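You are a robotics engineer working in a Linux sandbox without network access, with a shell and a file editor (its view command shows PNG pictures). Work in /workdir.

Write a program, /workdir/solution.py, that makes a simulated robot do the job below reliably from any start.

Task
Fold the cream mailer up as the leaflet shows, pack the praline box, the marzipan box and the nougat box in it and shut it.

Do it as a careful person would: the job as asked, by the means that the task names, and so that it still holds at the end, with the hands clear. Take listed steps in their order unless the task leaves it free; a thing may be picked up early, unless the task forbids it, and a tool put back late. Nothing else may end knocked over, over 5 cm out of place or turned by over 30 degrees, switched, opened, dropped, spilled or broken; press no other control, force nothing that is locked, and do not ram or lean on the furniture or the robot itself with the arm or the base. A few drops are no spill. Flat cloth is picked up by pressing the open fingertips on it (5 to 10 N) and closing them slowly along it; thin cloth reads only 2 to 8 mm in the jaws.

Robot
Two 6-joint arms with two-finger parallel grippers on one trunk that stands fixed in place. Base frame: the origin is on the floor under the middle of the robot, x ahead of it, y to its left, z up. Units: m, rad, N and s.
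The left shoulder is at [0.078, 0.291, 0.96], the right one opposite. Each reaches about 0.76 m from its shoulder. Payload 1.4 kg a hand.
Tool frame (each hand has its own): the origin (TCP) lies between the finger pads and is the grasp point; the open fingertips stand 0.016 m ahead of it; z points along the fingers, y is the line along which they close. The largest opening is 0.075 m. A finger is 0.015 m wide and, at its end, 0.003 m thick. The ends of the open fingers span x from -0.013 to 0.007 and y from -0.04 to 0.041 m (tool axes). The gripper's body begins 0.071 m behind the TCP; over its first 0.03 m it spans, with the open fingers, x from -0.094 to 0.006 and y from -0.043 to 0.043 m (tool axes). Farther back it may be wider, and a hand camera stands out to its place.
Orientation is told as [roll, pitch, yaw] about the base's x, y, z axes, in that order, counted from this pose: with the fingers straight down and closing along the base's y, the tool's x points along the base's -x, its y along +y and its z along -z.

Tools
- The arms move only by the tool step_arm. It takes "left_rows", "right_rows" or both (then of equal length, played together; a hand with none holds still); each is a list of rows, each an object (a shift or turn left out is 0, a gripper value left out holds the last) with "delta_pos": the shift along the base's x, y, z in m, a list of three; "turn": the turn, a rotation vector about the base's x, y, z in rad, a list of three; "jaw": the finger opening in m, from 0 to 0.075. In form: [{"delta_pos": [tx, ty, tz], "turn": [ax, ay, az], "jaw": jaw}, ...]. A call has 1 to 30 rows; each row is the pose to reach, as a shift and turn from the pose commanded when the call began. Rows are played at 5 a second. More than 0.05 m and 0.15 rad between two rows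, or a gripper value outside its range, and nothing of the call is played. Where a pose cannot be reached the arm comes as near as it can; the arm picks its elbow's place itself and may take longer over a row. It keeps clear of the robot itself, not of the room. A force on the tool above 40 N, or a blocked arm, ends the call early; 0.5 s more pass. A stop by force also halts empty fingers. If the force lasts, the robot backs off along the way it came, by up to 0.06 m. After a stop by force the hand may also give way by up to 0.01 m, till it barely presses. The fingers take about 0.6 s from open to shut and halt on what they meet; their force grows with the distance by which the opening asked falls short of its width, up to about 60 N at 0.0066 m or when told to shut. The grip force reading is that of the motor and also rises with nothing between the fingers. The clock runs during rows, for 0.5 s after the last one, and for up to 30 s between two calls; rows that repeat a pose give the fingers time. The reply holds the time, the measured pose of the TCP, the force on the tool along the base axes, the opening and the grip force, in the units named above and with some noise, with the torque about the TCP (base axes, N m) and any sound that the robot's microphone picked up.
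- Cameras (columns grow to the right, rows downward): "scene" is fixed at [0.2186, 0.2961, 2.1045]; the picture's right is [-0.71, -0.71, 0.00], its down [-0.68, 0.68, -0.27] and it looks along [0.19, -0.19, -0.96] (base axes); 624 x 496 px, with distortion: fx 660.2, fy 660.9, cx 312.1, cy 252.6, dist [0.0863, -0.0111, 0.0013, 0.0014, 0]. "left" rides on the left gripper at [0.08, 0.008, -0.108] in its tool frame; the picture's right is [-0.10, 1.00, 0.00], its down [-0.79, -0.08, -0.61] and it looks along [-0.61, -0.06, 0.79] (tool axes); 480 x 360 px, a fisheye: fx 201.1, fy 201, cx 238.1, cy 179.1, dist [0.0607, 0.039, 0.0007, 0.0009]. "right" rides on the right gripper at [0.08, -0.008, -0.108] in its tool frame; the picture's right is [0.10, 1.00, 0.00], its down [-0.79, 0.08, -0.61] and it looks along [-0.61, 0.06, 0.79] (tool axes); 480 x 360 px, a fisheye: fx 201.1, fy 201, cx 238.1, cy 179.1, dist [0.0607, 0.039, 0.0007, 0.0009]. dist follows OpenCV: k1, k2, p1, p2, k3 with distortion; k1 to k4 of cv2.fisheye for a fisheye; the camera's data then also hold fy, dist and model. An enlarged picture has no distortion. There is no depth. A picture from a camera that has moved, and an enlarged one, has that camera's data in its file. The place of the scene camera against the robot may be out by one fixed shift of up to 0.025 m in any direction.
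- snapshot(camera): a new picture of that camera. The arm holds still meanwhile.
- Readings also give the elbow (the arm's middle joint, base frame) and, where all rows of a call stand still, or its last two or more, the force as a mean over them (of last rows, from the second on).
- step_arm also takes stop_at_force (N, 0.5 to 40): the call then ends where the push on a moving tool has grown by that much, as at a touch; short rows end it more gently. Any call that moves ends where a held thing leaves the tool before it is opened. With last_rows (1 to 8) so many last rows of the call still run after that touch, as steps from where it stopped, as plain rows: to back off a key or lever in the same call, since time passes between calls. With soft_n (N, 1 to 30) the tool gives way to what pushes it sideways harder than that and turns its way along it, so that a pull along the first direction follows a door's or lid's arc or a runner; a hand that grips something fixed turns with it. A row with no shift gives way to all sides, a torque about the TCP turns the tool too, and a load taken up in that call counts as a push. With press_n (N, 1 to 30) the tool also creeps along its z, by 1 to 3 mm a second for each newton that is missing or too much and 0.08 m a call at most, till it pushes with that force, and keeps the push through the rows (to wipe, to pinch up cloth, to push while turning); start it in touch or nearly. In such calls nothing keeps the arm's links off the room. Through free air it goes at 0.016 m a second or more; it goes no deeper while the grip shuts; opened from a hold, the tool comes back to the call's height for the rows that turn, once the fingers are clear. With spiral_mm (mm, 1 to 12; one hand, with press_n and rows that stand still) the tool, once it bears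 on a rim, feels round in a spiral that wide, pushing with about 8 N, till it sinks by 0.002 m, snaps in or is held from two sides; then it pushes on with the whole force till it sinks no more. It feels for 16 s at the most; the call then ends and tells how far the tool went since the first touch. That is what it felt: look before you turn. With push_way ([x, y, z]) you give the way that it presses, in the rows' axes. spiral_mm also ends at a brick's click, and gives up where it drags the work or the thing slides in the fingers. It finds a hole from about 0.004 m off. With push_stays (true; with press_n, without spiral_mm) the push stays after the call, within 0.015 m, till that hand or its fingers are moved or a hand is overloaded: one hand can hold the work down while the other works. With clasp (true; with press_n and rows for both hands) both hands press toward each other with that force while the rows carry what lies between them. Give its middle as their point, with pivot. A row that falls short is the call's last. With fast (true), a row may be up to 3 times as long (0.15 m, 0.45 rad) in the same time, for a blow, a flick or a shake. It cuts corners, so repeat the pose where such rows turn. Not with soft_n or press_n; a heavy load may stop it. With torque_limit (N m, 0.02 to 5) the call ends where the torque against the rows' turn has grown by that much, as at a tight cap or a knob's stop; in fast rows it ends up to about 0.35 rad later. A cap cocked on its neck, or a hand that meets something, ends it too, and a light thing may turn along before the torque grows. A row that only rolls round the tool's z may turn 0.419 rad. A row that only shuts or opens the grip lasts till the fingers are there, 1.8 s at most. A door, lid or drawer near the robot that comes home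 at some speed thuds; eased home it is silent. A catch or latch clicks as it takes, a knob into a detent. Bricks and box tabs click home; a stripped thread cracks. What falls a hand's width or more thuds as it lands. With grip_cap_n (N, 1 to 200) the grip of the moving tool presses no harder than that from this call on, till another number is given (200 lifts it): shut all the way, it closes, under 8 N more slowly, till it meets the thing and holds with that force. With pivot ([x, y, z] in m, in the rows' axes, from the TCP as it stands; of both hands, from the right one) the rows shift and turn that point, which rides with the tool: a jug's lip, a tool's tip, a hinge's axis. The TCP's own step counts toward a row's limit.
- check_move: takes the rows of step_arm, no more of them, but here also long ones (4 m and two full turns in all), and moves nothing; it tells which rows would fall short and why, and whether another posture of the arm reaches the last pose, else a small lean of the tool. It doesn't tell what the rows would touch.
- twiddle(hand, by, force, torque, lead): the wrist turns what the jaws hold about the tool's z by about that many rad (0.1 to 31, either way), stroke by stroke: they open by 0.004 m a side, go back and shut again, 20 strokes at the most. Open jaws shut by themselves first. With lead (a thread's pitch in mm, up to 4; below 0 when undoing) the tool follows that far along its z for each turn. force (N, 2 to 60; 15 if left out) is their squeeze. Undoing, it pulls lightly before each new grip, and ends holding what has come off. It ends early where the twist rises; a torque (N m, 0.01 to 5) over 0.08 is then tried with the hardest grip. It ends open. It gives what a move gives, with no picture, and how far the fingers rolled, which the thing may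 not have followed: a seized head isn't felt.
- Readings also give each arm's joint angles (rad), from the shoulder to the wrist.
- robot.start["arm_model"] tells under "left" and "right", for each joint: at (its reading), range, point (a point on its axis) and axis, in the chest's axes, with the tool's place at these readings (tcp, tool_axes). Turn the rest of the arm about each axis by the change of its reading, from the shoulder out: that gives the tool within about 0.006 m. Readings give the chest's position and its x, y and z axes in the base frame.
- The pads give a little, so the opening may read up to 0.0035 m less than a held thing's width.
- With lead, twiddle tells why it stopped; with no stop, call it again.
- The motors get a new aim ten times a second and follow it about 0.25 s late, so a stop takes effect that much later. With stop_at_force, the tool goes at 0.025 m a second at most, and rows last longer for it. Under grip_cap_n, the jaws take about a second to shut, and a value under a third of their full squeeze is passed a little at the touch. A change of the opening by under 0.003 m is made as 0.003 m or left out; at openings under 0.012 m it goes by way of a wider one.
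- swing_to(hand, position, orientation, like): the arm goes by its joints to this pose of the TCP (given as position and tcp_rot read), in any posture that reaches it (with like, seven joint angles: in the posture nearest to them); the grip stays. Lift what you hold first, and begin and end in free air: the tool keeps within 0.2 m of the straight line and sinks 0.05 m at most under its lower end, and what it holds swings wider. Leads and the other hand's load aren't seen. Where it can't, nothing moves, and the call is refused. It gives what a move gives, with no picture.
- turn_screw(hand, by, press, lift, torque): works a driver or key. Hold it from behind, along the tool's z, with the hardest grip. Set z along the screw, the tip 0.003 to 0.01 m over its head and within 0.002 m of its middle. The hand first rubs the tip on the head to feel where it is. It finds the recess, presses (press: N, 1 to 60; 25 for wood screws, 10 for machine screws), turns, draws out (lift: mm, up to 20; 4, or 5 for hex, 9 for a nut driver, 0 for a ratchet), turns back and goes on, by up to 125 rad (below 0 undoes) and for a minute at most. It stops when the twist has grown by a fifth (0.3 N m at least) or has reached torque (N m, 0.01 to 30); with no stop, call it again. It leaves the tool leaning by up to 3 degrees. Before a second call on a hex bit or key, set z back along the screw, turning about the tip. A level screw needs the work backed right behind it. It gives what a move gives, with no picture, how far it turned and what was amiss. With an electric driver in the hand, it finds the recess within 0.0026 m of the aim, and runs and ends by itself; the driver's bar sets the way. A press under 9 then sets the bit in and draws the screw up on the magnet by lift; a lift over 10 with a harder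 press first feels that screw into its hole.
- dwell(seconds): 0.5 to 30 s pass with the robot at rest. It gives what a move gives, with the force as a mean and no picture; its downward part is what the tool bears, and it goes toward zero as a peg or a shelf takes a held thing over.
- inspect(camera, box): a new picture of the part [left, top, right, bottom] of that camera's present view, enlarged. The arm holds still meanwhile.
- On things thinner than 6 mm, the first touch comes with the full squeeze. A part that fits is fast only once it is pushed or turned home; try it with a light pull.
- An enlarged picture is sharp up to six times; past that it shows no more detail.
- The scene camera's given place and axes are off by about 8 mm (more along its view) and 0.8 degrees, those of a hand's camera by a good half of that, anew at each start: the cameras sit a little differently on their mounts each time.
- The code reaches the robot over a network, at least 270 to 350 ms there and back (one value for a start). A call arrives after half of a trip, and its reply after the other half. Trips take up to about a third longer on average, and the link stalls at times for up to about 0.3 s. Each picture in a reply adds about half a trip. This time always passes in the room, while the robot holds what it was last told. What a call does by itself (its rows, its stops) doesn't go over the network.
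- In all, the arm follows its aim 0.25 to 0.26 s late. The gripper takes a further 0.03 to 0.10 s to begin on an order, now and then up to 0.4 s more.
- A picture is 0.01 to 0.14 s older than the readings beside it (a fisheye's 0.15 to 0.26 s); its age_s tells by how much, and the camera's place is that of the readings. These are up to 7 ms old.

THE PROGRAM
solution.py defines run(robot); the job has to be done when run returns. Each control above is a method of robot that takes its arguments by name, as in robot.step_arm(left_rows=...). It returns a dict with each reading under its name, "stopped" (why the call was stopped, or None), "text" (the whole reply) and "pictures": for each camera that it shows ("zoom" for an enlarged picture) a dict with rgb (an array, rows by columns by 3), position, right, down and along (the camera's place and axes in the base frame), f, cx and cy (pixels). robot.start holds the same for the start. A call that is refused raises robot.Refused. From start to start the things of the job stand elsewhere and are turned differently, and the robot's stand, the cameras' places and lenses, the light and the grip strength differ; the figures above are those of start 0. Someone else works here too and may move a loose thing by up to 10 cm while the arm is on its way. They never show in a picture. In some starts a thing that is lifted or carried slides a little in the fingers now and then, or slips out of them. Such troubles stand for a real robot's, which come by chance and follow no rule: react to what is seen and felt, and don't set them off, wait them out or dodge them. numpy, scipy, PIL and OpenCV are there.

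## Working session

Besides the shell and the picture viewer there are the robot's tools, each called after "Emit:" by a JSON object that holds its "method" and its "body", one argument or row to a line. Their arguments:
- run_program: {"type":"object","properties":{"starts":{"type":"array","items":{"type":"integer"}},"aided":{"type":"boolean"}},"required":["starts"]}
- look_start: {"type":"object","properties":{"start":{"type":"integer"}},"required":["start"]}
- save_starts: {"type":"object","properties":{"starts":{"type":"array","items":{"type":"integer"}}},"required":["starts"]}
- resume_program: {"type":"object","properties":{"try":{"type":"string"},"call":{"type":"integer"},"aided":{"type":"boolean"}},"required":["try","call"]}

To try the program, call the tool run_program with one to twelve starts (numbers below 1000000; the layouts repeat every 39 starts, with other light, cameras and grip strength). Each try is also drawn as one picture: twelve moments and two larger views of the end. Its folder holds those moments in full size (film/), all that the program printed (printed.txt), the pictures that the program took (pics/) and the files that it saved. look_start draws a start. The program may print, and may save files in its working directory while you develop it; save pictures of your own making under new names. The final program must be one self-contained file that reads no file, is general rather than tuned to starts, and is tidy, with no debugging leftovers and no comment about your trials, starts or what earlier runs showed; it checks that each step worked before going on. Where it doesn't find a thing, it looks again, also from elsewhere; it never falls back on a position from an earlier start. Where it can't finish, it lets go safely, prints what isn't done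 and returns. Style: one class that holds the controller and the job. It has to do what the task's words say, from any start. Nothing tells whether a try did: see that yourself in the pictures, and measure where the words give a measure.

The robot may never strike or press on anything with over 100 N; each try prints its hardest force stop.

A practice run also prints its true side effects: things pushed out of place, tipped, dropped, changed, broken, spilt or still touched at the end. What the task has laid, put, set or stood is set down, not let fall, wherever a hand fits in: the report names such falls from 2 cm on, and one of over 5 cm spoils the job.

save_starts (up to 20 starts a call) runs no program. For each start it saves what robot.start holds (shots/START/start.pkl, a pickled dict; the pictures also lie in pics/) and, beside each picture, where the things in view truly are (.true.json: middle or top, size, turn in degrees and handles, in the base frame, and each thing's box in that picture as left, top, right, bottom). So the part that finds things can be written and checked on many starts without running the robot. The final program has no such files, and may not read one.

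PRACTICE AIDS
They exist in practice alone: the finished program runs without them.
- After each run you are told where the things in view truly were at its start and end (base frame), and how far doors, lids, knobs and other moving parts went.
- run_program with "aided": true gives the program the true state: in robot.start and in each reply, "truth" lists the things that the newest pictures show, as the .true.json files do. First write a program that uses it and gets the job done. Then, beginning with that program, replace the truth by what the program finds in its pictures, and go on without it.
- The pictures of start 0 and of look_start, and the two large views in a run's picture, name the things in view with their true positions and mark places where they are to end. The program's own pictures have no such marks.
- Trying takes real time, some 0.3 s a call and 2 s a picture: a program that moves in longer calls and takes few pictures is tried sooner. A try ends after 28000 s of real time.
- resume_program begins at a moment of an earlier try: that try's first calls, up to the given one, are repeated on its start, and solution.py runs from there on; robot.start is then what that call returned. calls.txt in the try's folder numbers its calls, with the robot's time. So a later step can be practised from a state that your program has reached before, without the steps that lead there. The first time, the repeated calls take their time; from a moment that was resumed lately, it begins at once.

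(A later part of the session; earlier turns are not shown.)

```bash
cd /workdir; sed -n 1,420p dev/job.py
```

```text
"""Fold the mailer as its leaflet shows, pack the three treat boxes and shut it."""
import cv2
import numpy as np
from scipy.spatial import cKDTree
from scipy.spatial.transform import Rotation

HANDS = ("left", "right")
TABLE = 0.72
UP = np.array([0.0, 0.0, 1.0])
TIP = np.array([0.0, 0.0, 0.016])
DOWNWARD = np.diag([-1.0, 1.0, -1.0])
JOINTS = [0, 1, 3, 4, 5, 6]
STIFFNESS = np.array([80.0, 80.0, 80.0, 12.0, 10.0, 10.0])
FRICTION_LAG = np.array([4.0, 13.0, 8.0, 10.0, 9.0, 7.0]) * 1e-3
UNSEEN_GIVE = np.array([0.0, 0.0, 0.0, 0.01, 0.01, 0.01])
HALF_CARD = 0.0015
OTHER = {"left": "right", "right": "left"}
OPEN = 0.03
FLOOR_SPOTS = [(0, 0), (-30, 0), (30, 0), (0, -22), (0, 22), (-55, 0), (55, 0), (-45, -22), (45, -22), (-45, 22), (45, 22)]
HOLD_WAYS = sorted(((lean, side, heading) for lean in (0, 12, 22, 32, 40) for side in (0, -18, 18)
                    for heading in (0, -30, 30, -60, 60, -90, 90)), key=lambda way: np.hypot(*way[:2]))
CREASE_MOMENT = 1.0


def turn(vector):
    return cv2.Rodrigues(np.asarray(vector, float))[0]


def turn_of(matrix):
    return Rotation.from_matrix(matrix).as_rotvec()


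def unit(vector):
    return vector / np.linalg.norm(vector, axis=-1, keepdims=True)


def sind(angle):
    return np.sin(np.radians(angle))


def cosd(angle):
    return np.cos(np.radians(angle))


def make_panels():
    """The blank in mm, u to the right and v toward the lid: parent, hinge point, hinge axis, outline."""
    def whole(half):
        return half + [(-u, v) for u, v in half[::-1]]

    notch = [(11 * cosd(a), -117.8 + 11 * sind(a)) for a in (0, 30, 60)]
    tuck = [(73.5, 221.2), (73.5, 258.4), (71.8, 266.6), (67, 273.9), (59.6, 278.8), (51.3, 280.4)]
    ear = [(85, 57.8), (133.1, 57.8), (137.2, 62), (137.2, 100), (111.7, 114.3), (85, 115.6)]
    outer = [(88.3, 54.3), (95, 56), (153, 56), (153, -56), (95, -56), (88.3, -54.3)]
    top = [(151.3, 52), (158.1, 52), (158.1, -52), (151.3, -52)]
    inner = [(158.1, 51.6), (221.7, 48.6), (221.7, -48.6), (158.1, -51.6)]
    wing = [(77, 120.6), (85.7, 121.8), (95, 125.2), (105.2, 131.6), (115.6, 141.5), (125, 153),
            (132.9, 165.3), (132.9, 197.3), (77, 217.3)]
    panels = {
        "floor": (None, (0, 0), (1, 0), whole([(88.3, -54), (88.3, 54)])),
        "front": ("floor", (0, -54), (-1, 0), whole([(86.7, -54), (86.7, -117.8)] + notch)),
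        "back": ("floor", (0, 54), (1, 0), whole([(86.7, 54), (86.7, 118)])),
        "lid": ("back", (0, 117.4), (1, 0), whole([(78.7, 117.4), (78.7, 222.8)])),
        "tuck": ("lid", (0, 221.2), (1, 0), whole(tuck)),
    }
    for s, side in ((1, "right"), (-1, "left")):
        for name, parent, hinge, outline, flip in (
                ("front ear", "front", 85, ear, -1), ("back ear", "back", 85, ear, 1),
                ("outer", "floor", 88.3, outer, 1), ("top", side + " outer", 151.3, top, 1),
                ("inner", side + " top", 158.1, inner, 1), ("wing", "lid", 77, wing, 1)):
            panels[side + " " + name] = (parent, (s * hinge, 0), (0, -s), [(s * u, flip * v) for u, v in outline])
    return panels


def raster(outlines, holes=()):
    mask = np.zeros((960, 1040), np.uint8)
    for value, shapes in ((1, outlines), (0, holes)):
        for shape in shapes:
            cv2.fillPoly(mask, [np.int32((np.array(shape) + [260, 160]) * 32)], value, shift=4)
    return mask


def look_up(table, uv, *index):
    row = np.clip(uv[..., 1] * 2000 + 320.5, 0, 959).astype(int)
    col = np.clip(uv[..., 0] * 2000 + 520.5, 0, 1039).astype(int)
    return table[index + (row, col)]


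def covered(mask, uv, *index):
    return look_up(mask, uv, *index) > 0


def make_hand():
    """Points on the shut hand in its own axes, and the side to which each moves as the fingers open."""
    points = []
    for z in (16, 11, 5, -1, -8, -15, -23, -32, -42, -53):
        back = np.interp(z, (-54, -49, -40, -21, 16), (-96, -75, -57, -39, -7))
        thick = np.interp(z, (-64, -40, -11, 16), (24, 18.6, 6.6, 2))
        points += [(x, s * y, z, s) for x in np.linspace(back, 6.5, 3 + int(-back / 11)) for s in (1, -1) for y in (0, thick)]
    points += [(x, y, z, 0) for x in np.linspace(-96, 6, 8) for y in np.linspace(-46, 46, 7) for z in (-60, -85)]
    points += [(-44 + 29 * cosd(a), 29 * sind(a), z, 0) for a in range(0, 360, 45) for z in range(-100, -170, -16)]
    points += [(x, 0, -125, 0) for x in range(-10, 70, 12)]
    points += [(85 + x, y, -115 + z, 0) for x in (-18, 18) for y in (-22, 0, 22) for z in (-18, 0, 18)]
    points = np.array(points)
    return points[:, :3] / 1000, np.outer(points[:, 3], (0, 0.5, 0))


def make_edges():
    """Points along the cut edges: panel, place, direction along the edge and direction out of the card."""
    found = []
    for k, outline in [(k, PANELS[name][3]) for k, name in enumerate(NAMES)] + [(0, slot) for slot in SLOTS]:
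        corners = np.array(outline, float) / 1000
        for a, b in zip(corners, np.roll(corners, -1, 0)):
            along, count = unit(b - a), round(np.linalg.norm(b - a) / 0.0035)
            for i in range(count):
                point = a + (b - a) * (i + 0.5) / count
                for out in (along[::-1] * (1, -1), along[::-1] * (-1, 1)):
                    if covered(BLANK, point - 0.0012 * out) and not covered(BLANK, point + 0.0009 * out):
                        found.append((k, *point, 0, *along, 0, *out, 0))
    found = np.array(found)
    return found[:, 0].astype(int), found[:, 1:4], found[:, 4:7], found[:, 7:10]


PANELS = make_panels()
NAMES = list(PANELS)
SLOTS = [[(a * u, b * v) for u, v in ((80.6, 17), (85.6, 17), (85.6, 40.2), (80.6, 40.2))]
         for a in (1, -1) for b in (1, -1)]
MASKS = np.array([raster([PANELS[name][3]]) for name in NAMES])
BLANK = raster([PANELS[name][3] for name in NAMES], SLOTS)
GAPS = np.array([np.uint8(np.minimum(cv2.distanceTransform(1 - mask, cv2.DIST_L2, 5), 255)) for mask in MASKS])
HAND, HAND_SIDE = make_hand()
BALL = unit(np.array([p for p in np.ndindex(3, 3, 3) if p.count(1) in (0, 2)]) - 1.0)
PLATFORM = (np.array([-0.1, 0.0, 0.5]), 0.0, np.array([0.262, 0.6, 0.367]))
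EDGE_PANEL, EDGE_POINT, EDGE_ALONG, EDGE_OUT = make_edges()

# What is estimated: each arm's errors (joint offsets, shift and tilt of its base, twist of its camera,
# and the small turn and shift that differ from pose to pose), the mailer's place and each crease's angle.
ARM = {"left": slice(0, 21), "right": slice(21, 42)}
ARM_SPREAD = np.array([0.012, 0.02, 0.02, 0.05, 0.02, 0.06] + [0.007] * 3 + [0.012] * 3 + [0.004] * 3
                      + [0.003] * 3 + [0.001] * 3)
PLACE = slice(42, 45)
FOLD = slice(45, 45 + len(NAMES))
CARRIES = np.eye(len(NAMES), dtype=bool)
for child in range(len(NAMES) - 1, 0, -1):
    CARRIES[NAMES.index(PANELS[NAMES[child]][0])] |= CARRIES[child]


def project(view, points):
    local = (points - view["place"]) @ view["axes"]
    x, y, z = np.moveaxis(local, -1, 0)
    k = view.get("dist")
    if view.get("model") == "fisheye":
        r = np.hypot(x, y) + 1e-12
        t = np.arctan2(r, z)
        gain = t * (1 + k[0] * t ** 2 + k[1] * t ** 4 + k[2] * t ** 6 + k[3] * t ** 8) / r
        x, y = x * gain, y * gain
    else:
        x, y = x / np.maximum(z, 1e-3), y / np.maximum(z, 1e-3)
        if k is not None:
            r2 = np.minimum(x * x + y * y, 2.0)
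            gain = 1 + k[0] * r2 + k[1] * r2 ** 2 + k[4] * r2 ** 3
            x, y = (x * gain + 2 * k[2] * x * y + k[3] * (r2 + 2 * x * x),
                    y * gain + k[2] * (r2 + 2 * y * y) + 2 * k[3] * x * y)
    return np.stack([view["f"] * x + view["cx"], view.get("fy", view["f"]) * y + view["cy"]], -1)


def sample(image, pixels):
    grid = np.ascontiguousarray(pixels, np.float32).reshape(len(pixels), -1, 2)
    values = cv2.remap(image, grid, None, cv2.INTER_LINEAR, borderMode=cv2.BORDER_REPLICATE)
    return values.reshape(pixels.shape[:-1] + image.shape[2:])


class GiveUp(Exception):
    pass


class MailerJob:
    def __init__(self, robot):
        self.robot = robot
        self.reading = robot.start
        self.state = np.zeros(FOLD.stop)
        self.cov = np.diag(np.r_[ARM_SPREAD, ARM_SPREAD, 1.0, 1.0, 1.0, np.full(len(NAMES), 1e-4)] ** 2)
        self.chain, self.mount, self.lens = {}, {}, {}
        self.sent, self.last, self.jaw, self.trim = {}, {}, {}, {}
        self.blocks = [PLATFORM]
        self.spring = {name: 24.0 if PANELS[name][2][1] else 40.0 for name in NAMES}
        self.lag = {hand: np.array([FRICTION_LAG, FRICTION_LAG]) for hand in HANDS}
        for hand in HANDS:
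            self.learn_arm(hand)
            self.resync(hand)

    # ---- the arms ----

    def learn_arm(self, hand):
        start = self.robot.start
        model, picture = start["arm_model"][hand], start["pictures"][hand]
        chest = np.array(start["chest position"])
        self.chain[hand] = dict(
            at=np.array(model["at"])[JOINTS], limits=np.array(model["range"])[JOINTS],
            points=np.array(model["point"])[JOINTS] + chest, axes=unit(np.array(model["axis"])[JOINTS]),
            tcp=np.array(model["tcp"]) + chest, tool=turn(turn_of(np.array(model["tool_axes"]).T)),
            rest=np.array([0.6 if hand == "left" else -0.6, 0.5, 1.2, 0.8, 1.57, 0.0]))
        place, axes = self.read_pose(hand)
        camera = np.c_[picture["right"], picture["down"], picture["along"]]
        self.mount[hand] = self.lens[hand] = (axes.T @ (picture["position"] - place), turn(turn_of(axes.T @ camera)))

    def read_pose(self, hand):
        axes = Rotation.from_euler("xyz", self.reading[hand + "_tcp_rot"]).as_matrix() @ DOWNWARD
        return np.array(self.reading[hand + "_position"]), axes

    def read_joints(self, hand):
        guess = np.array(self.reading[hand + "_joint angles"])[JOINTS]
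        return self.inverse(hand, *self.read_pose(hand), guess)[0]

    def forward(self, hand, q):
        chain = self.chain[hand]
        rot, shift, points, axes = np.eye(3), np.zeros(3), [], []
        for point, axis, angle in zip(chain["points"], chain["axes"], q - chain["at"]):
            points.append(rot @ point + shift)
            axes.append(rot @ axis)
            rot = rot @ turn(axis * angle)
            shift = points[-1] - rot @ point
        return rot @ chain["tcp"] + shift, rot @ chain["tool"], np.array(points), np.array(axes)

    def inverse(self, hand, place, axes, q):
        limits = self.chain[hand]["limits"]
        for _ in range(40):
            here, rot, points, hinges = self.forward(hand, q)
            error = np.r_[place - here, 0.2 * cv2.Rodrigues(axes @ rot.T)[0].ravel()]
            if np.abs(error).max() < 1e-5:
                break
            jac = np.r_[np.cross(hinges, here - points).T, 0.2 * hinges.T]
            step = jac.T @ np.linalg.solve(jac @ jac.T + 1e-5 * np.eye(6), error)
            q = np.clip(q + step * min(1, 0.4 / np.abs(step).max()), limits[:, 0] - 0.1, limits[:, 1] + 0.1)
        return q, np.linalg.norm(error)

    def sag(self, hand, q):
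        """How far the wrist hangs under the hand's weight without its motors telling."""
        place, axes, points, hinges = self.forward(hand, q)
        return UNSEEN_GIVE * (np.cross(hinges, place + axes @ (-0.03, 0, -0.12) - points) @ (-11 * UP))

    def true_pose(self, hand, q, state=None):
        errors = (self.state if state is None else state)[ARM[hand]]
        place, axes = self.forward(hand, q + errors[:6] + self.sag(hand, q))[:2]
        base, tilt = self.chain[hand]["points"][0], turn(errors[9:12])
        tip = base + tilt @ (place + axes @ TIP - base) + errors[6:9] + errors[18:]
        axes = turn(errors[15:18]) @ tilt @ axes
        return tip - axes @ TIP, axes

    def joints_for(self, hand, place, axes, guess):
        """The readings at which the tool truly has this pose, and whether the arm gets there."""
        errors, limits = self.state[ARM[hand]], self.chain[hand]["limits"]
        base, tilt = self.chain[hand]["points"][0], turn(errors[9:12])
        tip = base + tilt.T @ (place + axes @ TIP - errors[6:9] - errors[18:] - base)
        axes = tilt.T @ turn(-errors[15:18]) @ axes
        q, miss = self.inverse(hand, tip - axes @ TIP, axes, guess + errors[:6])
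        q = q - errors[:6] - self.sag(hand, q)
        return q, miss < 1e-3 and (q > limits[:, 0] + 0.02).all() and (q < limits[:, 1] - 0.02).all()

    def pose(self, hand):
        return self.true_pose(hand, self.read_joints(hand))

    def resync(self, hand):
        self.sent[hand] = self.read_pose(hand)
        self.last[hand] = dict(q=self.read_joints(hand), jaw=self.reading[hand + "_width"], at=TIP, load=np.zeros(6),
                               way=np.zeros(6))
        self.jaw[hand], self.trim[hand] = self.last[hand]["jaw"], np.zeros(6)

    def plan(self, hand, aims, pace):
        """Rows of joint readings that lead through the aims: straight lines, or by the joints for a swing."""
        rows = [self.last[hand]]
        for aim in aims:
            old = rows[-1]
            place, axes = self.true_pose(hand, old["q"])
            at, load, jaw = aim.get("at", TIP), aim.get("load", np.zeros(6)), aim.get("jaw", old["jaw"])
            start = place + axes @ at
            end, twist = aim.get("point", start), turn_of(aim.get("axes", axes) @ axes.T)
            step = aim.get("pace", pace) / 1000
            count = max(np.linalg.norm(end - start) / step, np.linalg.norm(twist) / min(0.11, 0.03 + 4 * step),
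                        np.linalg.norm((load - old["load"])[:3]) / 3, aim.get("rows", 1))
            if aim.get("swing"):
                goal = self.reach(hand, end - aim["axes"] @ at, aim["axes"], self.chain[hand]["rest"])
                count = max(count, np.abs(goal - old["q"]) @ (14, 14, 10, 5, 5, 3) / 1.5, np.abs(goal - old["q"]).max() * 10)
            count = int(np.ceil(count - 1e-6))
            parts = np.arange(1, count + 1) / count
            if aim is aims[-1] and np.linalg.norm(end - start) / count > 0.007:
                parts = np.r_[parts[:-1], 1 - 0.4 / count, 1 - 0.12 / count, 1]
            for part in parts:
                if aim.get("swing"):
                    q = old["q"] + part * (goal - old["q"])
                else:
                    rot = turn(twist * part) @ axes
                    q = self.reach(hand, start + (end - start) * part - rot @ at, rot, rows[-1]["q"])
                rows.append(dict(q=q, at=at, load=old["load"] + (load - old["load"]) * part, folds=aim.get("folds", {}),
                                 jaw=old["jaw"] + (jaw - old["jaw"]) * part if aim.get("ease") else jaw,
                                 way=np.clip(rows[-1]["way"] + (q - rows[-1]["q"]) / 0.0015, -1, 1)))
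        return rows

    def reach(self, hand, place, axes, guess):
        q, possible = self.joints_for(hand, place, axes, guess)
        if not possible:
            raise GiveUp(f"the {hand} hand cannot reach {np.round(place, 3)} {np.round(q, 2)}")
        return q

    def leverage(self, hand, row):
        """How the row's tool point shifts and turns with each joint."""
        place, axes, points, hinges = self.forward(hand, row["q"])
        return np.c_[np.cross(hinges, place + axes @ row["at"] - points), hinges]

    def command(self, hand, row):
        """The pose to ask for so that the soft joints come to the row's readings and push with its load."""
        lag = row["way"] * np.where(row["way"] > 0, *self.lag[hand])
        q = row["q"] + self.leverage(hand, row) @ row["load"] / STIFFNESS + lag + self.trim[hand]
        limits = self.chain[hand]["limits"]
        return self.forward(hand, np.clip(q, limits[:, 0] + 0.01, limits[:, 1] - 0.01))[:2]

    def force(self, hand):
        """The force that the tool exerts, from how far the joints stay behind their command."""
        row, q = self.last[hand], self.read_joints(hand)
        behind = self.inverse(hand, *self.sent[hand], q)[0] - q - row["way"] * np.where(row["way"] > 0, *self.lag[hand])
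        weight = 1 / FRICTION_LAG
        return np.linalg.lstsq(self.leverage(hand, dict(row, q=q))[:, :3] * (weight / STIFFNESS)[:, None], behind * weight)[0]

    def move(self, ways, pace=30, trimmed=False, **options):
        """Play each hand's aims; pace is the longest step of a row in mm. False if the arms were stopped."""
        plans = {hand: self.plan(hand, aims, pace) for hand, aims in ways.items()}
        length, poses, steps = max(map(len, plans.values())), dict(self.sent), []
        for hand, rows in plans.items():
            rows += rows[-1:] * (length - len(rows))
            self.trim[hand] = self.trim[hand] * trimmed
        for i in range(1, length):
            before, poses = poses, {hand: self.command(hand, rows[i]) for hand, rows in plans.items()}
            gaps = {hand: (poses[hand][0] - before[hand][0], turn_of(poses[hand][1] @ before[hand][1].T)) for hand in plans}
            parts = 1 + int(max(max(np.linalg.norm(shift) / 0.046, np.linalg.norm(twist) / 0.14) for shift, twist in gaps.values()))
            for part in np.arange(1, parts + 1) / parts:
                steps.append({hand: (before[hand][0] + part * shift, turn(part * twist) @ before[hand][1], plans[hand][i])
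                              for hand, (shift, twist) in gaps.items()})
        steps.append(steps[-1])
        return all(self.play(steps[first:first + 30], options) for first in range(0, len(steps), 30))

    def travel(self, ways, pace=30):
        """Move through free air, and learn from where the joints come to rest how much they stick."""
        before = {hand: self.last[hand]["q"] for hand in ways}
        if not self.move(ways, pace):
            return False
        for hand in ways:
            row = self.last[hand]
            short = (row["q"] - self.read_joints(hand)) * row["way"]
            for j in np.flatnonzero(((row["q"] - before[hand]) * row["way"] > 0.04) & (np.abs(row["way"]) == 1)):
                shares = (0.4, 0.2) if row["way"][j] > 0 else (0.2, 0.4)
                self.lag[hand][:, j] = np.clip(self.lag[hand][:, j] + np.multiply(shares, np.clip(short[j], -0.01, 0.01)), 0, 0.03)
        return True

    def correct(self, hand, firm=None):
        """Trim the commands by what the joints fall short, except along a firm contact. Gives the miss in mm."""
        row = self.last[hand]
        short, lever = row["q"] - self.read_joints(hand), self.leverage(hand, row)[:, :3]
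        if firm is not None:
            torque = lever @ firm
            short -= torque / STIFFNESS * (torque @ short) / (torque @ (torque / STIFFNESS))
        self.trim[hand] = np.clip(self.trim[hand] + short, -3 / STIFFNESS - 0.01, 3 / STIFFNESS + 0.01)
        return np.linalg.norm(short @ lever) * 1000

    def steer(self, hand, aims, chunk=3, pace=8, within=2.0, tries=3, trimmed=False):
        """Lead one hand through the aims in short stretches, correcting it by its readings."""
        for first in range(0, len(aims), chunk):
            stretch = aims[first:first + chunk]
            if not self.move({hand: stretch}, pace, trimmed or first > 0):
                return False
            miss = self.correct(hand, stretch[-1].get("firm"))
        for _ in range(tries):
            if miss < within:
                break
            if not self.move({hand: [dict(aims[-1], swing=False, rows=1)]}, pace, True):
                return False
            miss = self.correct(hand, aims[-1].get("firm"))
        return True

    def play(self, steps, options):
        calls = {}
        for hand in steps[0]:
            (origin, basis), calls[hand + "_rows"] = self.sent[hand], []
            for place, axes, row in (step[hand] for step in steps):
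                order = dict(delta_pos=(place - origin).tolist(), turn=turn_of(axes @ basis.T).tolist())
                if abs(row["jaw"] - self.jaw[hand]) >= 0.003:
                    order["jaw"] = self.jaw[hand] = float(row["jaw"])
                calls[hand + "_rows"].append(order)
                self.sent[hand], self.last[hand] = (place, axes), dict(row, folds={})
                self.set_folds(row.get("folds", {}))
        self.reading = self.robot.step_arm(**calls, **options)
        halted = [hand for hand in steps[0] if self.reading["stopped"] or f"{hand} hand out of reach" in self.reading["text"]]
        for hand in halted:
            self.resync(hand)
        return not halted

    # ---- the mailer's own frame: mm, u to its right, v toward its lid, heights above the table ----

    def fold(self, name):
        return np.degrees(self.state[FOLD][NAMES.index(name)])

    def set_folds(self, folds):
        for name, angle in folds.items():
            self.state[FOLD][NAMES.index(name)] = np.radians(angle)

    def basis(self):
        return turn(UP * self.state[PLACE][2])

    def world(self, point):
        return np.r_[self.state[PLACE][:2], TABLE] + self.basis() @ point / 1000

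    def local(self, point):
        return (point - np.r_[self.state[PLACE][:2], TABLE]) @ self.basis() * 1000

    @staticmethod
    def attitude(heading=0.0, lean_u=0.0, lean_v=0.0):
        """Fingers down with the camera in front, turned by the heading, then the wrist leant toward u and v."""
        down = np.array([[0.0, -1.0, 0.0], [-1.0, 0.0, 0.0], [0.0, 0.0, -1.0]])
        return turn(np.radians([-lean_v, lean_u, 0])) @ turn(UP * np.radians(heading)) @ down

    def within_reach(self, hand, point, axes, spare=0.3):
        """These tool axes, leant toward the arm's shoulder as far as it takes to leave the elbow bent."""
```

```bash
cd /workdir; sed -n 420,864p dev/job.py
```

```text
        """These tool axes, leant toward the arm's shoulder as far as it takes to leave the elbow bent."""
        tip, basis, chain = self.world(np.array(point, float)), self.basis(), self.chain[hand]
        across = unit(np.cross(tip - chain["points"][0], UP))
        for lean in np.radians(np.arange(0, 50, 2)):
            leant = turn(across * lean) @ basis @ axes
            q, possible = self.joints_for(hand, tip - leant @ TIP, leant, chain["rest"])
            if possible and q[2] > chain["limits"][2, 0] + spare:
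                return basis.T @ leant
        raise GiveUp(f"the {hand} hand cannot reach {np.round(tip, 3)}")

    def aim(self, point, axes=None, jaw=None, force=(0, 0, 0), torque=(0, 0, 0), at=(0, 0, 16), **more):
        """A waypoint: the tool's point `at` is to be at this point and exert this force and torque."""
        basis = self.basis()
        more.update(point=self.world(point), at=np.array(at) / 1000, load=np.r_[basis @ force, basis @ torque])
        if axes is not None:
            more["axes"] = basis @ axes
        if "firm" in more:
            more["firm"] = basis @ more["firm"]
        if jaw is not None:
            more["jaw"] = jaw / 1000
        return more

    # ---- seeing ----

    def frames(self, state=None):
        """Rotation and shift that carry each panel from the flat drawing to where it is."""
        state = self.state if state is None else state
        x, y, yaw = state[PLACE]
        rots, shifts = [turn(UP * yaw)], [np.array([x, y, TABLE + HALF_CARD])]
        for name, angle in zip(NAMES[1:], state[FOLD][1:]):
            parent, hinge, axis, _ = PANELS[name]
            k, hinge, fold = NAMES.index(parent), np.r_[hinge, 0] / 1000, turn(np.r_[axis, 0] * angle)
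            rots.append(rots[k] @ fold)
            shifts.append(shifts[k] + rots[k] @ (hinge - fold @ hinge))
        return np.array(rots), np.array(shifts)

    def make_view(self, camera, picture):
        view = dict(picture, hand=camera if camera in HANDS else None, place=np.array(picture["position"]),
                    axes=turn(turn_of(np.c_[picture["right"], picture["down"], picture["along"]])))
        view["smooth"] = cv2.GaussianBlur(picture["rgb"].astype(np.float32), (0, 0), 0.7)
        if view["hand"]:
            axes = view["axes"] @ self.mount[camera][1].T
            view["q"] = self.inverse(camera, view["place"] - axes @ self.mount[camera][0], axes, self.last[camera]["q"])[0]
            view["jaw"] = self.reading[camera + "_width"]
            view["place"], view["axes"] = self.camera_pose(view, self.state)
        return view

    def snap(self, camera):
        return self.make_view(camera, self.robot.snapshot(camera=camera)["pictures"][camera])

    def camera_pose(self, view, state):
        hand = view["hand"]
        place, axes = self.true_pose(hand, view["q"], state)
        twisted = axes @ turn(state[ARM[hand]][12:15])
        return place + axes @ TIP + twisted @ (self.lens[hand][0] - TIP), twisted @ self.lens[hand][1]

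    def seat_camera(self, hand, views):
        """Find how the camera sits on the hand from the outline of the open fingers."""
        outline = []
        for s in (1, -1):
            outline += [(6.5, s * (37.5 + np.interp(z, (-40, -11, 16), (18.6, 6.6, 1.9))), z, 0, s, 0.3)
                        for z in range(13, -41, -2)]
            outline += [(np.interp(z, (-21, 0, 16), (-31.6, -18.1, -4.6)), s * 37.5, z, 0, -s, 0)
                        for z in np.arange(13, -21, -1.5)]
            outline += [(6.5, s * y, 14.5, 0, 0, 1) for y in (38.2, 38.5, 38.8, 39.1)]
        points, outward = np.split(np.array(outline) / 1000, 2, axis=1)
        image = np.mean([view["smooth"].max(2) for view in views], 0)
        prior, change = 1 / np.array([0.005] * 3 + [0.004] * 3) ** 2, np.zeros(6)

        def seated(change):
            return self.mount[hand][0] + change[3:], turn(change[:3]) @ self.mount[hand][1]

        def pixels(change, points):
            return project(dict(views[0], **dict(zip(("place", "axes"), seated(change)))), points)

        shifts = np.stack(np.meshgrid(*[np.arange(-0.018, 0.0181, 0.0015)] * 3), -1).reshape(-1, 1, 3)
        inner, outer = (np.log(sample(image, pixels(change, points + d * outward - shifts)) + 15) for d in (-1.5, 1.5))
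        change[3:] = shifts[np.argmax(np.minimum(outer - inner, 0.5).mean(1))]
        for reach in (4, 3, 2, 2):
            seen = pixels(change, points)
            normal, steps = unit(pixels(change, points + outward) - seen), np.arange(-reach - 1, reach + 1.1, 0.25)
            line = sample(image, seen[:, None] + steps[:, None] * normal[:, None])
            rise, steps = line[:, 8:] - line[:, :-8], steps[4:-4]
            best = np.argmax(rise / np.sqrt(line[:, :-8] + 20) * np.exp(-0.5 * (steps / (reach + 1)) ** 2), 1)
            found, clear, scale = seen + steps[best, None] * normal, rise.max(1) > 20, max(reach / 4, 0.4)
            for _ in range(3):
                miss, *nudged = [((pixels(change + d, points) - found) * normal).sum(1)
                                 for d in np.r_[np.zeros((1, 6)), np.eye(6) * 1e-5]]
                jac, weight = (nudged - miss) / 1e-5, clear / (1 + (miss / scale) ** 2) ** 2 / scale ** 2 / 6
                change -= np.linalg.solve(jac * weight @ jac.T + np.diag(prior), jac @ (weight * miss) + prior * change)
        self.lens[hand] = seated(change)
        return np.mean(clear & (np.abs(miss) < 1))

    def edge_points(self, rots, shifts, eye, pick=slice(None)):
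        """The cut edges on the faces that the eye sees, with their directions along and out of the card."""
        rot = rots[EDGE_PANEL[pick]]
        points, along, out = (np.einsum("nij,nj->ni", rot, a[pick]) for a in (EDGE_POINT, EDGE_ALONG, EDGE_OUT))
        points += shifts[EDGE_PANEL[pick]]
        face = rot[:, :, 2] * np.sign(np.einsum("ni,ni->n", rot[:, :, 2], eye - points))[:, None]
        return points + HALF_CARD * face, along, out, face

    @staticmethod
    def crossings(rots, shifts, eye, points):
        """For each panel and point, how far along the line from the eye to the point the panel is met."""
        origin = np.einsum("kji,kj->ki", rots, eye - shifts)[:, None]
        rays = np.einsum("kji,nj->kni", rots, points - eye)
        far = -origin[..., 2] / np.where(np.abs(rays[..., 2]) < 1e-9, 1e-9, rays[..., 2])
        inside = covered(MASKS, origin[..., :2] + far[..., None] * rays[..., :2], np.arange(len(rots))[:, None])
        return np.where(inside & (far > 0), far, np.inf)

    def match_edges(self, view, state, reach):
        rots, shifts = self.frames(state)
        points, along, out, _ = self.edge_points(rots, shifts, view["place"])
        met = self.crossings(rots, shifts, view["place"], points)
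        met[EDGE_PANEL, np.arange(len(points))] = np.inf
        seen = project(view, points)
        normal = unit((project(view, points + 0.001 * along) - seen)[:, ::-1] * (1, -1))
        side = ((project(view, points + 0.001 * out) - seen) * normal).sum(1)
        normal *= np.sign(side)[:, None]
        rows, cols = view["rgb"].shape[:2]
        pick = np.flatnonzero((met.min(0) > 0.99) & (seen > 3).all(1) & (seen < (cols - 4, rows - 4)).all(1)
                              & (np.abs(side) > 0.12))
        if len(pick) == 0:
            return pick, seen[pick], normal[pick], 0
        steps = np.arange(-reach - 2, reach + 2.1, 0.5)
        line = sample(view["smooth"], seen[pick, None] + steps[:, None] * normal[pick, None])
        blue, steps, index = line[..., 2], steps[2:-2], np.arange(len(pick))
        drop = blue[:, :-4] - blue[:, 4:]
        pale = (blue[:, :-4] + 4) / (line[:, :-4, 0] + 8) > 0.5
        strength = drop / (blue[:, :-4] + 15) * pale
        best = np.clip(np.argmax(strength * np.exp(-0.5 * (steps / (reach + 1)) ** 2), 1), 1, len(steps) - 2)
        for _ in range(2):
            best = np.clip(best + np.argmax([drop[index, best + d] for d in (-1, 0, 1)], 0) - 1, 1, len(steps) - 2)
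        a, b, c = (drop[index, best + d] for d in (-1, 0, 1))
        offset = steps[best] + 0.5 * np.clip(0.5 * (a - c) / np.minimum(a - 2 * b + c, -1e-3), -1, 1)
        good = strength[index, best] > 0.12
        return pick[good], (seen[pick] + offset[:, None] * normal[pick])[good], normal[pick][good], len(pick)

    def edge_system(self, view, state, match):
        """Distances of the model's edges from the matched ones in pixels, and their derivatives."""
        pick, found, normal, _ = match
        rots, shifts = self.frames(state)
        points = self.edge_points(rots, shifts, view["place"], pick)[0]
        seen = project(view, points)
        slope = np.stack([((project(view, points + d) - seen) * normal).sum(1) for d in np.eye(3) * 1e-5], 1) / 1e-5
        jac = np.zeros((len(pick), len(state)))
        jac[:, PLACE] = np.c_[slope[:, :2], np.cross(points - shifts[0], slope)[:, 2]]
        for k, name in enumerate(NAMES[1:], 1):
            hinge = rots[k] @ np.r_[PANELS[name][1], 0] / 1000 + shifts[k]
            axis = rots[k] @ np.r_[PANELS[name][2], 0]
            jac[:, FOLD.start + k] = np.cross(points - hinge, slope) @ axis * CARRIES[k][EDGE_PANEL[pick]]
        jac[:, ARM[view["hand"]]] = -np.c_[np.cross(points - view["place"], slope), slope] @ view["twists"]
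        return ((seen - found) * normal).sum(1), jac

    def camera_twists(self, view, state):
        place, axes = self.camera_pose(view, state)
        moved = [self.camera_pose(view, state + d) for d in np.eye(len(state))[ARM[view["hand"]]] * 1e-4]
        return np.array([np.r_[cv2.Rodrigues(r @ axes.T)[0].ravel(), p - place] for p, r in moved]).T / 1e-4

    def loosen(self, shift=0.0, yaw=0.0, **folds):
        """Allow for what may have moved since the last picture, in mm and degrees."""
        spread = np.zeros(len(self.state))
        spread[PLACE] = shift / 1000, shift / 1000, np.radians(yaw)
        self.cov += np.diag(spread ** 2)

    def track(self, views, reaches=(8, 5, 3, 2, 2)):
        """Refine the whole estimate on these pictures; gives the share of the expected edges that fit."""
        mean, cov = self.state.copy(), self.cov.copy()
        for view in views:
            block = np.arange(len(mean))[ARM[view["hand"]]]
            mean[block[15:]] = cov[block[15:]] = cov[:, block[15:]] = 0
            cov[block, block] += (ARM_SPREAD * np.where(np.arange(21) < 15, 0.02, 1)) ** 2
        state, prior = mean.copy(), np.linalg.inv(cov)
        for reach in reaches:
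            for view in views:
                view["place"], view["axes"] = self.camera_pose(view, state)
                view["twists"] = self.camera_twists(view, state)
            matches, scale = [self.match_edges(view, state, reach) for view in views], max(reach / 4, 0.6)
            for _ in range(3):
                info, pull, misses = prior.copy(), prior @ (state - mean), []
                for view, match in zip(views, matches):
                    view["place"], view["axes"] = self.camera_pose(view, state)
                    miss, jac = self.edge_system(view, state, match)
                    weight = 1 / (1 + (miss / scale) ** 2) ** 2 / (2.5 * scale) ** 2
                    info += jac.T * weight @ jac
                    pull += jac.T @ (weight * miss)
                    misses.append(miss)
                state -= np.linalg.solve(info, pull)
        self.state, self.cov = state, np.linalg.inv(info)
        return (np.abs(np.concatenate(misses)) < 1).sum() / max(1, sum(match[3] for match in matches))

    def top_view(self, view, height, pitch):
        """The picture as a map of the level plane at this height, and where the map is seen."""
        xs, ys = np.arange(0.06, 0.86, pitch), np.arange(-0.56, 0.72, pitch)
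        points = np.stack(np.broadcast_arrays(xs[None], ys[:, None], height), -1)
        pixels, rays = project(view, points), unit(points - view["place"])
        rows, cols = view["rgb"].shape[:2]
        seen = (rays @ view["axes"][:, 2] > 0.35) & (rays[..., 2] < -0.3)
        seen &= (pixels > 1).all(-1) & (pixels < (cols - 2, rows - 2)).all(-1)
        return sample(view["smooth"], pixels), seen, points

    def search_blank(self, view):
        """Best match of the blank's outline with the pale card on the wood: score and place."""
        pitch, size = 0.005, 65
        colour, seen, points = self.top_view(view, TABLE, pitch)
        pale = np.log((colour[..., 2] + 6) / (colour[..., 0] + 6))
        seen &= colour.max(-1) > 60
        if seen.sum() < 2000:
            return 0.0, np.zeros(3)
        low, high = np.percentile(pale[seen], (20, 85))
        middle = low + max(0.5 * (high - low), 0.3)
        evidence = np.float32(np.clip((pale - middle) / 0.15, -1, 1) * seen)
        evidence = cv2.copyMakeBorder(evidence, size, size, size, size, cv2.BORDER_CONSTANT)
        offsets = np.stack(np.meshgrid(*[np.arange(-size, size + 1) * pitch] * 2), -1)
        best = (0.0, np.zeros(3))
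        for yaw in np.radians(np.arange(-180, 180, 4)):
            card = np.uint8(covered(BLANK, offsets @ turn(UP * yaw)[:2, :2]))
            around = cv2.dilate(card, np.ones((11, 11))) - card
            rim = card - cv2.erode(card, np.ones((11, 11)))
            inside = cv2.matchTemplate(evidence, np.float32((card + 2 * rim) / (card + 2 * rim).sum()), cv2.TM_CCORR)
            outside = cv2.matchTemplate(evidence, np.float32(around / around.sum()), cv2.TM_CCORR)
            score = np.maximum(inside, 0) * np.maximum(-outside, 0)
            row, col = np.unravel_index(score.argmax(), score.shape)
            if score[row, col] > best[0]:
                best = (float(score[row, col]), np.r_[points[row, col, :2], yaw])
        return best

    # ---- keeping clear ----

    def scene(self, folds):
        """The panels' frames, were these creases at these angles."""
        state = self.state.copy()
        for name, angle in folds.items():
            state[FOLD][NAMES.index(name)] = np.radians(angle)
        return self.frames(state)

    def body(self, hand, q, jaw):
        """Points on the hand and the forearm."""
        place, axes = self.true_pose(hand, q)
        joints = self.forward(hand, q)[2]
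        centres = np.r_[np.linspace(joints[2], joints[3], 6), joints[4:]]
        return np.r_[place + (HAND + jaw * HAND_SIDE) @ axes.T, (centres[:, None] + 0.042 * BALL).reshape(-1, 3)]

    def obstacle(self, hand):
        return cKDTree(self.body(hand, self.last[hand]["q"], self.last[hand]["jaw"]))

    def room(self, points, scene, touch, other):
        """The least spare distance in mm. touch tells, by panel, how much of the fingers may meet it."""
        rots, shifts = scene
        reach = np.r_[(TIP[2] - HAND[:, 2]) * 1000, np.full(len(points) - len(HAND), 1e3)]
        local = (points - shifts[:, None]) @ rots
        gaps = np.hypot(look_up(GAPS, local, np.arange(len(NAMES))[:, None]) / 2, local[..., 2] * 1000) - 5
        for name in touch.keys() & NAMES:
            gaps[NAMES.index(name), reach < touch[name]] = np.inf
        spare = [gaps.min(), (points[reach >= touch.get("table", 0), 2].min() - TABLE) * 1000 - 4]
        for centre, yaw, half in self.blocks:
            spare.append((np.abs((points - centre) @ turn(UP * yaw)) - half).max(1).min() * 1000 - 8)
        if other is not None:
            spare.append(other.query(points[::2], distance_upper_bound=0.06)[0].min() * 1000 - 22)
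        return min(spare)

    def slack(self, hand, q):
        """How far the joints are from their stops, on a scale like that of the room."""
        limits = self.chain[hand]["limits"]
        return 70 * (np.minimum(q - limits[:, 0], limits[:, 1] - q) - (0.1, 0.1, 0.2, 0.08, 0.15, 0.08)).min()

    def rehearse(self, hand, aims, other=None):
        """The spare room at each aim, up to the first that cannot be taken, and the arm's points there."""
        q, spares, bodies = self.chain[hand]["rest"], [], []
        for aim in aims:
            if aim["axes"][2, 2] > 0.35:
                break
            q, possible = self.joints_for(hand, aim["point"] - aim["axes"] @ aim["at"], aim["axes"], q)
            if not possible or self.slack(hand, q) < 0:
                break
            points = self.body(hand, q, aim["jaw"])
            spare = self.room(points, aim["scene"], aim.get("touch", {}), other)
            if spare < 0:
                break
            spares.append(min(spare, self.slack(hand, q), 12))
            bodies.append(points)
        return spares, bodies

    def go_to(self, hand, aim):
        """Bring the hand to the aim through free air, by the first way that is clear."""
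        place, axes = self.true_pose(hand, self.last[hand]["q"])
        scene, other, best = self.scene({}), self.obstacle(OTHER[hand]), (-np.inf, None)
        for rise, fall in ((0, 0), (0, 0.06), (0.06, 0), (0.06, 0.06), (0, 0.13), (0.13, 0), (0.13, 0.13), (0.2, 0.2)):
            way = [dict(point=place + axes @ TIP + rise * UP)] * (rise > 0)
            way += [dict(aim, point=aim["point"] + fall * UP, swing=True)] + [aim] * (fall > 0)
            try:
                rows = self.plan(hand, way, 30)[1:]
            except GiveUp:
                continue
            spares = [self.room(self.body(hand, row["q"], row["jaw"]), scene, {}, other) for row in rows]
            score = np.minimum(np.array(spares) - np.minimum(np.arange(len(rows)), np.arange(len(rows))[::-1]).clip(0, 3) * 3, 0).sum()
            if score > best[0]:
                best = (score, way)
            if score == 0:
                break
        return self.travel({hand: best[1] or [dict(aim, swing=True)]})

    def park(self, hand):
        """Stand off to the hand's own side, with the camera on the mailer."""
        side = 1 if hand == "left" else -1
        for ahead, aside, height, lean in ((-0.03, 0.19, 0.12, 12), (-0.03, 0.2, 0.16, 25), (0.02, 0.21, 0.16, 0), (-0.06, 0.25, 0.2, 30)):
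            point = np.r_[self.state[PLACE][:2] + (ahead, side * aside), TABLE + height]
            aim = dict(point=point, axes=turn(np.radians([-side * 22, -lean, 0])) @ DOWNWARD, at=TIP, jaw=0.075, scene=self.scene({}))
            if self.rehearse(hand, [aim])[0]:
                return self.go_to(hand, aim)
        raise GiveUp(f"the {hand} hand finds no place to look from")

    # ---- ways of handling the card ----

    def course(self, *stops, step=8):
        """Crease angles in small steps from the present ones through the stops."""
        path = [{name: self.fold(name) for stop in stops for name in stop}]
        for stop in stops:
            start = path[-1]
            count = int(np.ceil(max(abs(angle - start[name]) for name, angle in stop.items()) / step))
            path += [{name: angle + (stop.get(name, angle) - angle) * (i + 1) / count for name, angle in start.items()}
                     for i in range(count)]
        return path

    def at_rest(self, path):
        """Where the creases spring back to after this course."""
        rest = path[0]
        for folds in path:
            rest = {name: np.clip(rest[name], angle - self.spring[name], angle + self.spring[name]) for name, angle in folds.items()}
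        return rest

    @staticmethod
    def pinches(name):
        """Ways to pinch a panel: the fingertips' spot and the tool's axes on the flat blank."""
        _, hinge, axis, outline = PANELS[name]
        outline, mask = np.array(outline) / 1000, MASKS[NAMES.index(name)]
        centre, out = (outline.min(0) + outline.max(0)) / 2, np.array([-axis[1], axis[0]])
        for angle in range(-105, 106, 15):
            into = -turn(UP * np.radians(angle)) @ np.r_[out, 0]
            across = np.cross(UP, into)
            for share in (0, -0.2, 0.2):
                line = centre + across[:2] * share * np.ptp(outline @ across[:2]) - np.outer(np.arange(120) / 1000, into[:2])
                spot = line[np.argmin(covered(mask, line))] + 0.021 * into[:2]
                if covered(mask, spot + 0.008 * BALL[:, :2]).all() and (spot - np.array(hinge) / 1000) @ out > 0.018:
                    for side in (1, -1):
                        yield np.r_[spot, 0], np.c_[side * across, np.cross(into, side * across), into]

    @staticmethod
    def on_panel(name, grasp, scene, jaw=0.0, back=0.0, **more):
        """An aim that rides with a panel, `back` behind the grasp along the fingers."""
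        (spot, grip), rot, shift = grasp, scene[0][NAMES.index(name)], scene[1][NAMES.index(name)]
        return dict(point=rot @ (spot - back * grip[:, 2]) + shift, axes=rot @ grip, at=TIP, jaw=jaw, scene=scene,
                    touch={name: 75}, **more)

    def find_hold(self, hand, bodies, scenes, spots, name="floor"):
        """Aims for pressing the card down with the shut fingers, clear of the other arm's way, or None."""
        other, best = cKDTree(np.concatenate(bodies + [self.obstacle(OTHER[hand]).data])), (-np.inf, None)
        touch = {name: 8, "table": 8}
        for rank, spot in enumerate(spots):
            point = self.world(np.r_[spot, 4.0])
            bearing = np.arctan2(*(point - self.chain[hand]["points"][0])[1::-1])
            for lean, side, heading in HOLD_WAYS:
                cost = 2 * rank + max(0, np.hypot(lean, side) - 12) / 2.5
                if 12 - cost <= best[0]:
                    continue
                axes = turn(UP * bearing) @ turn(np.radians([side, -lean, 0])) @ turn(UP * np.radians(heading)) @ DOWNWARD
                aim = dict(point=point, axes=axes, at=TIP, jaw=0.0, touch=touch)
                aims = [dict(aim, scene=scene) for scene in scenes] + [dict(aim, point=point + h * UP, scene=scenes[0]) for h in (0.02, 0.05)]
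                spares = self.rehearse(hand, aims, other)[0]
                if len(spares) == len(aims) and min(spares) - cost > best[0]:
                    best = (min(spares) - cost, aim)
        return best[1]

    def press(self, hand, aim, force):
        self.go_to(hand, dict(aim, point=aim["point"] + 0.05 * UP))
        self.move({hand: [dict(aim, point=aim["point"] + 0.01 * UP), dict(aim, load=np.r_[-force * UP, 0, 0, 0], pace=4)]}, 15)

    def let_go(self, hand, aim):
        self.move({hand: [dict(aim, point=aim["point"] + 0.004 * UP), dict(aim, point=aim["point"] + 0.05 * UP)]}, 15)

    def plan_bend(self, hands, name, path, least=None):
        """The hand, pinch and hold that lead the creases farthest along the course, and how far that is."""
        scenes, found = [self.scene(folds) for folds in path], []
        for hand in hands:
            for grasp in self.pinches(name):
                aims = [self.on_panel(name, grasp, scenes[0], OPEN, back) for back in (0, 0.022, 0.045)]
                spares, bodies = self.rehearse(hand, aims + [self.on_panel(name, grasp, scene, 0.003) for scene in scenes])
                if len(spares) - len(aims) >= (least or len(path)):
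                    found.append((len(spares) - len(aims), min(spares[:-1]) + np.mean(spares), hand, grasp, bodies))
        for count, _, hand, grasp, bodies in sorted(found, key=lambda way: way[:2], reverse=True)[:10]:
            rest = self.scene(self.at_rest(path[:count]))
            spares, more = self.rehearse(hand, [self.on_panel(name, grasp, rest, OPEN, back) for back in (0, 0.022, 0.045)])
            hold = len(spares) == 3 and self.find_hold(OTHER[hand], bodies + more, scenes[:count:3] + [scenes[count - 1]], FLOOR_SPOTS)
            if hold:
                return hand, grasp, hold, path[:count]
        return None

    def bend(self, name, plan):
        """Pinch the panel, lead it along the course while the other hand holds the floor, and ease it back."""
        hand, grasp, hold, path = plan
        self.press(OTHER[hand], hold, 12)
        self.go_to(hand, self.on_panel(name, grasp, self.scene({}), OPEN, 0.045))
        self.glance(hand)
        scene = self.scene({})
        self.steer(hand, [self.on_panel(name, grasp, scene, OPEN, back) for back in (0.045, 0)], pace=12)
        self.move({hand: [self.on_panel(name, grasp, scene, 0.008, rows=3, ease=True), self.on_panel(name, grasp, scene, rows=4)]}, trimmed=True)
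        aims = [self.on_panel(name, grasp, self.scene(folds), folds=folds) for folds in path[1:]]
        self.move({hand: aims + [dict(aims[-1], rows=3)]}, 10)
        self.peak(hand, name, path[-1])
        rest = self.at_rest(path)
        aims = [self.on_panel(name, grasp, self.scene(folds), folds=folds) for folds in self.course(rest)[1:]]
        scene = self.scene(rest)
        self.move({hand: aims + [self.on_panel(name, grasp, scene, OPEN, rows=4), self.on_panel(name, grasp, scene, OPEN, 0.045)]}, 12)
        self.let_go(OTHER[hand], hold)

    def by_ear(self, name, axes, far, height, jaw=28, force=(0, 0), **more):
        """An aim for the outer fingertip, so far out from a flat ear's crease and so high."""
        _, hinge, axis, outline = PANELS[name]
        out = np.array([-axis[1], axis[0], 0.0])
        return self.aim(np.array([hinge[0], np.sign(outline[0][1]) * 84, height]) + far * out, axes, jaw,
                        force[0] * out + force[1] * UP, at=(0, jaw / 2 * np.sign(axes[:, 1] @ out), 16), **more)

    def lift_by_edge(self, hand, name, axes, push):
        """Press one fingertip against a flat ear's cut edge and raise the ear by friction."""
        self.move({hand: [self.by_ear(name, axes, 59, 25), self.by_ear(name, axes, 59, 0, force=(0, -3), pace=5),
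                          self.by_ear(name, axes, 59, 0, force=(0, -3), rows=2), self.by_ear(name, axes, 52, 0, force=(-push, -4), rows=5)]})
        hinge, out, angle, extra = self.by_ear(name, axes, 0, 1.5), self.basis() @ (-PANELS[name][2][1], 0, 0), 0, 0
        for _ in range(9):
            goal, way = angle + 14, angle + 7
            aim = self.by_ear(name, axes, 52 * cosd(goal), 1 + 52 * sind(goal), rows=3, force=(
                -push * cosd(way) - (1.5 + extra) * sind(way), -push * sind(way) + (1.5 + extra) * cosd(way)))
            self.move({hand: [aim]})
            place, rot = self.pose(hand)
            offset = (place + rot @ aim["at"] - hinge["point"]) * 1000
            angle = np.degrees(np.arctan2(offset[2] - 2, offset @ out))
            extra = np.clip(extra + (goal - angle - 3) / 10, -1, 3)
            self.peak(hand, name, {name: angle})
            if angle > 47 or np.hypot(offset[2], offset @ out) < 43:
                break
        self.move({hand: [self.by_ear(name, axes, 55 * cosd(angle), 55 * sind(angle), rows=3), self.by_ear(name, axes, 60, 35)]}, 10)

    def tip_up_aims(self, name, axes):
        """Aims that get one finger under a slightly raised ear and push it upright."""
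        return [self.by_ear(name, axes, far, height, 50, pace=6) for far, height in
                ((60, 30), (57, 8), (38, 14), (21, 23), (2, 28), (-12, 28), (16, 30), (25, 70))]
```

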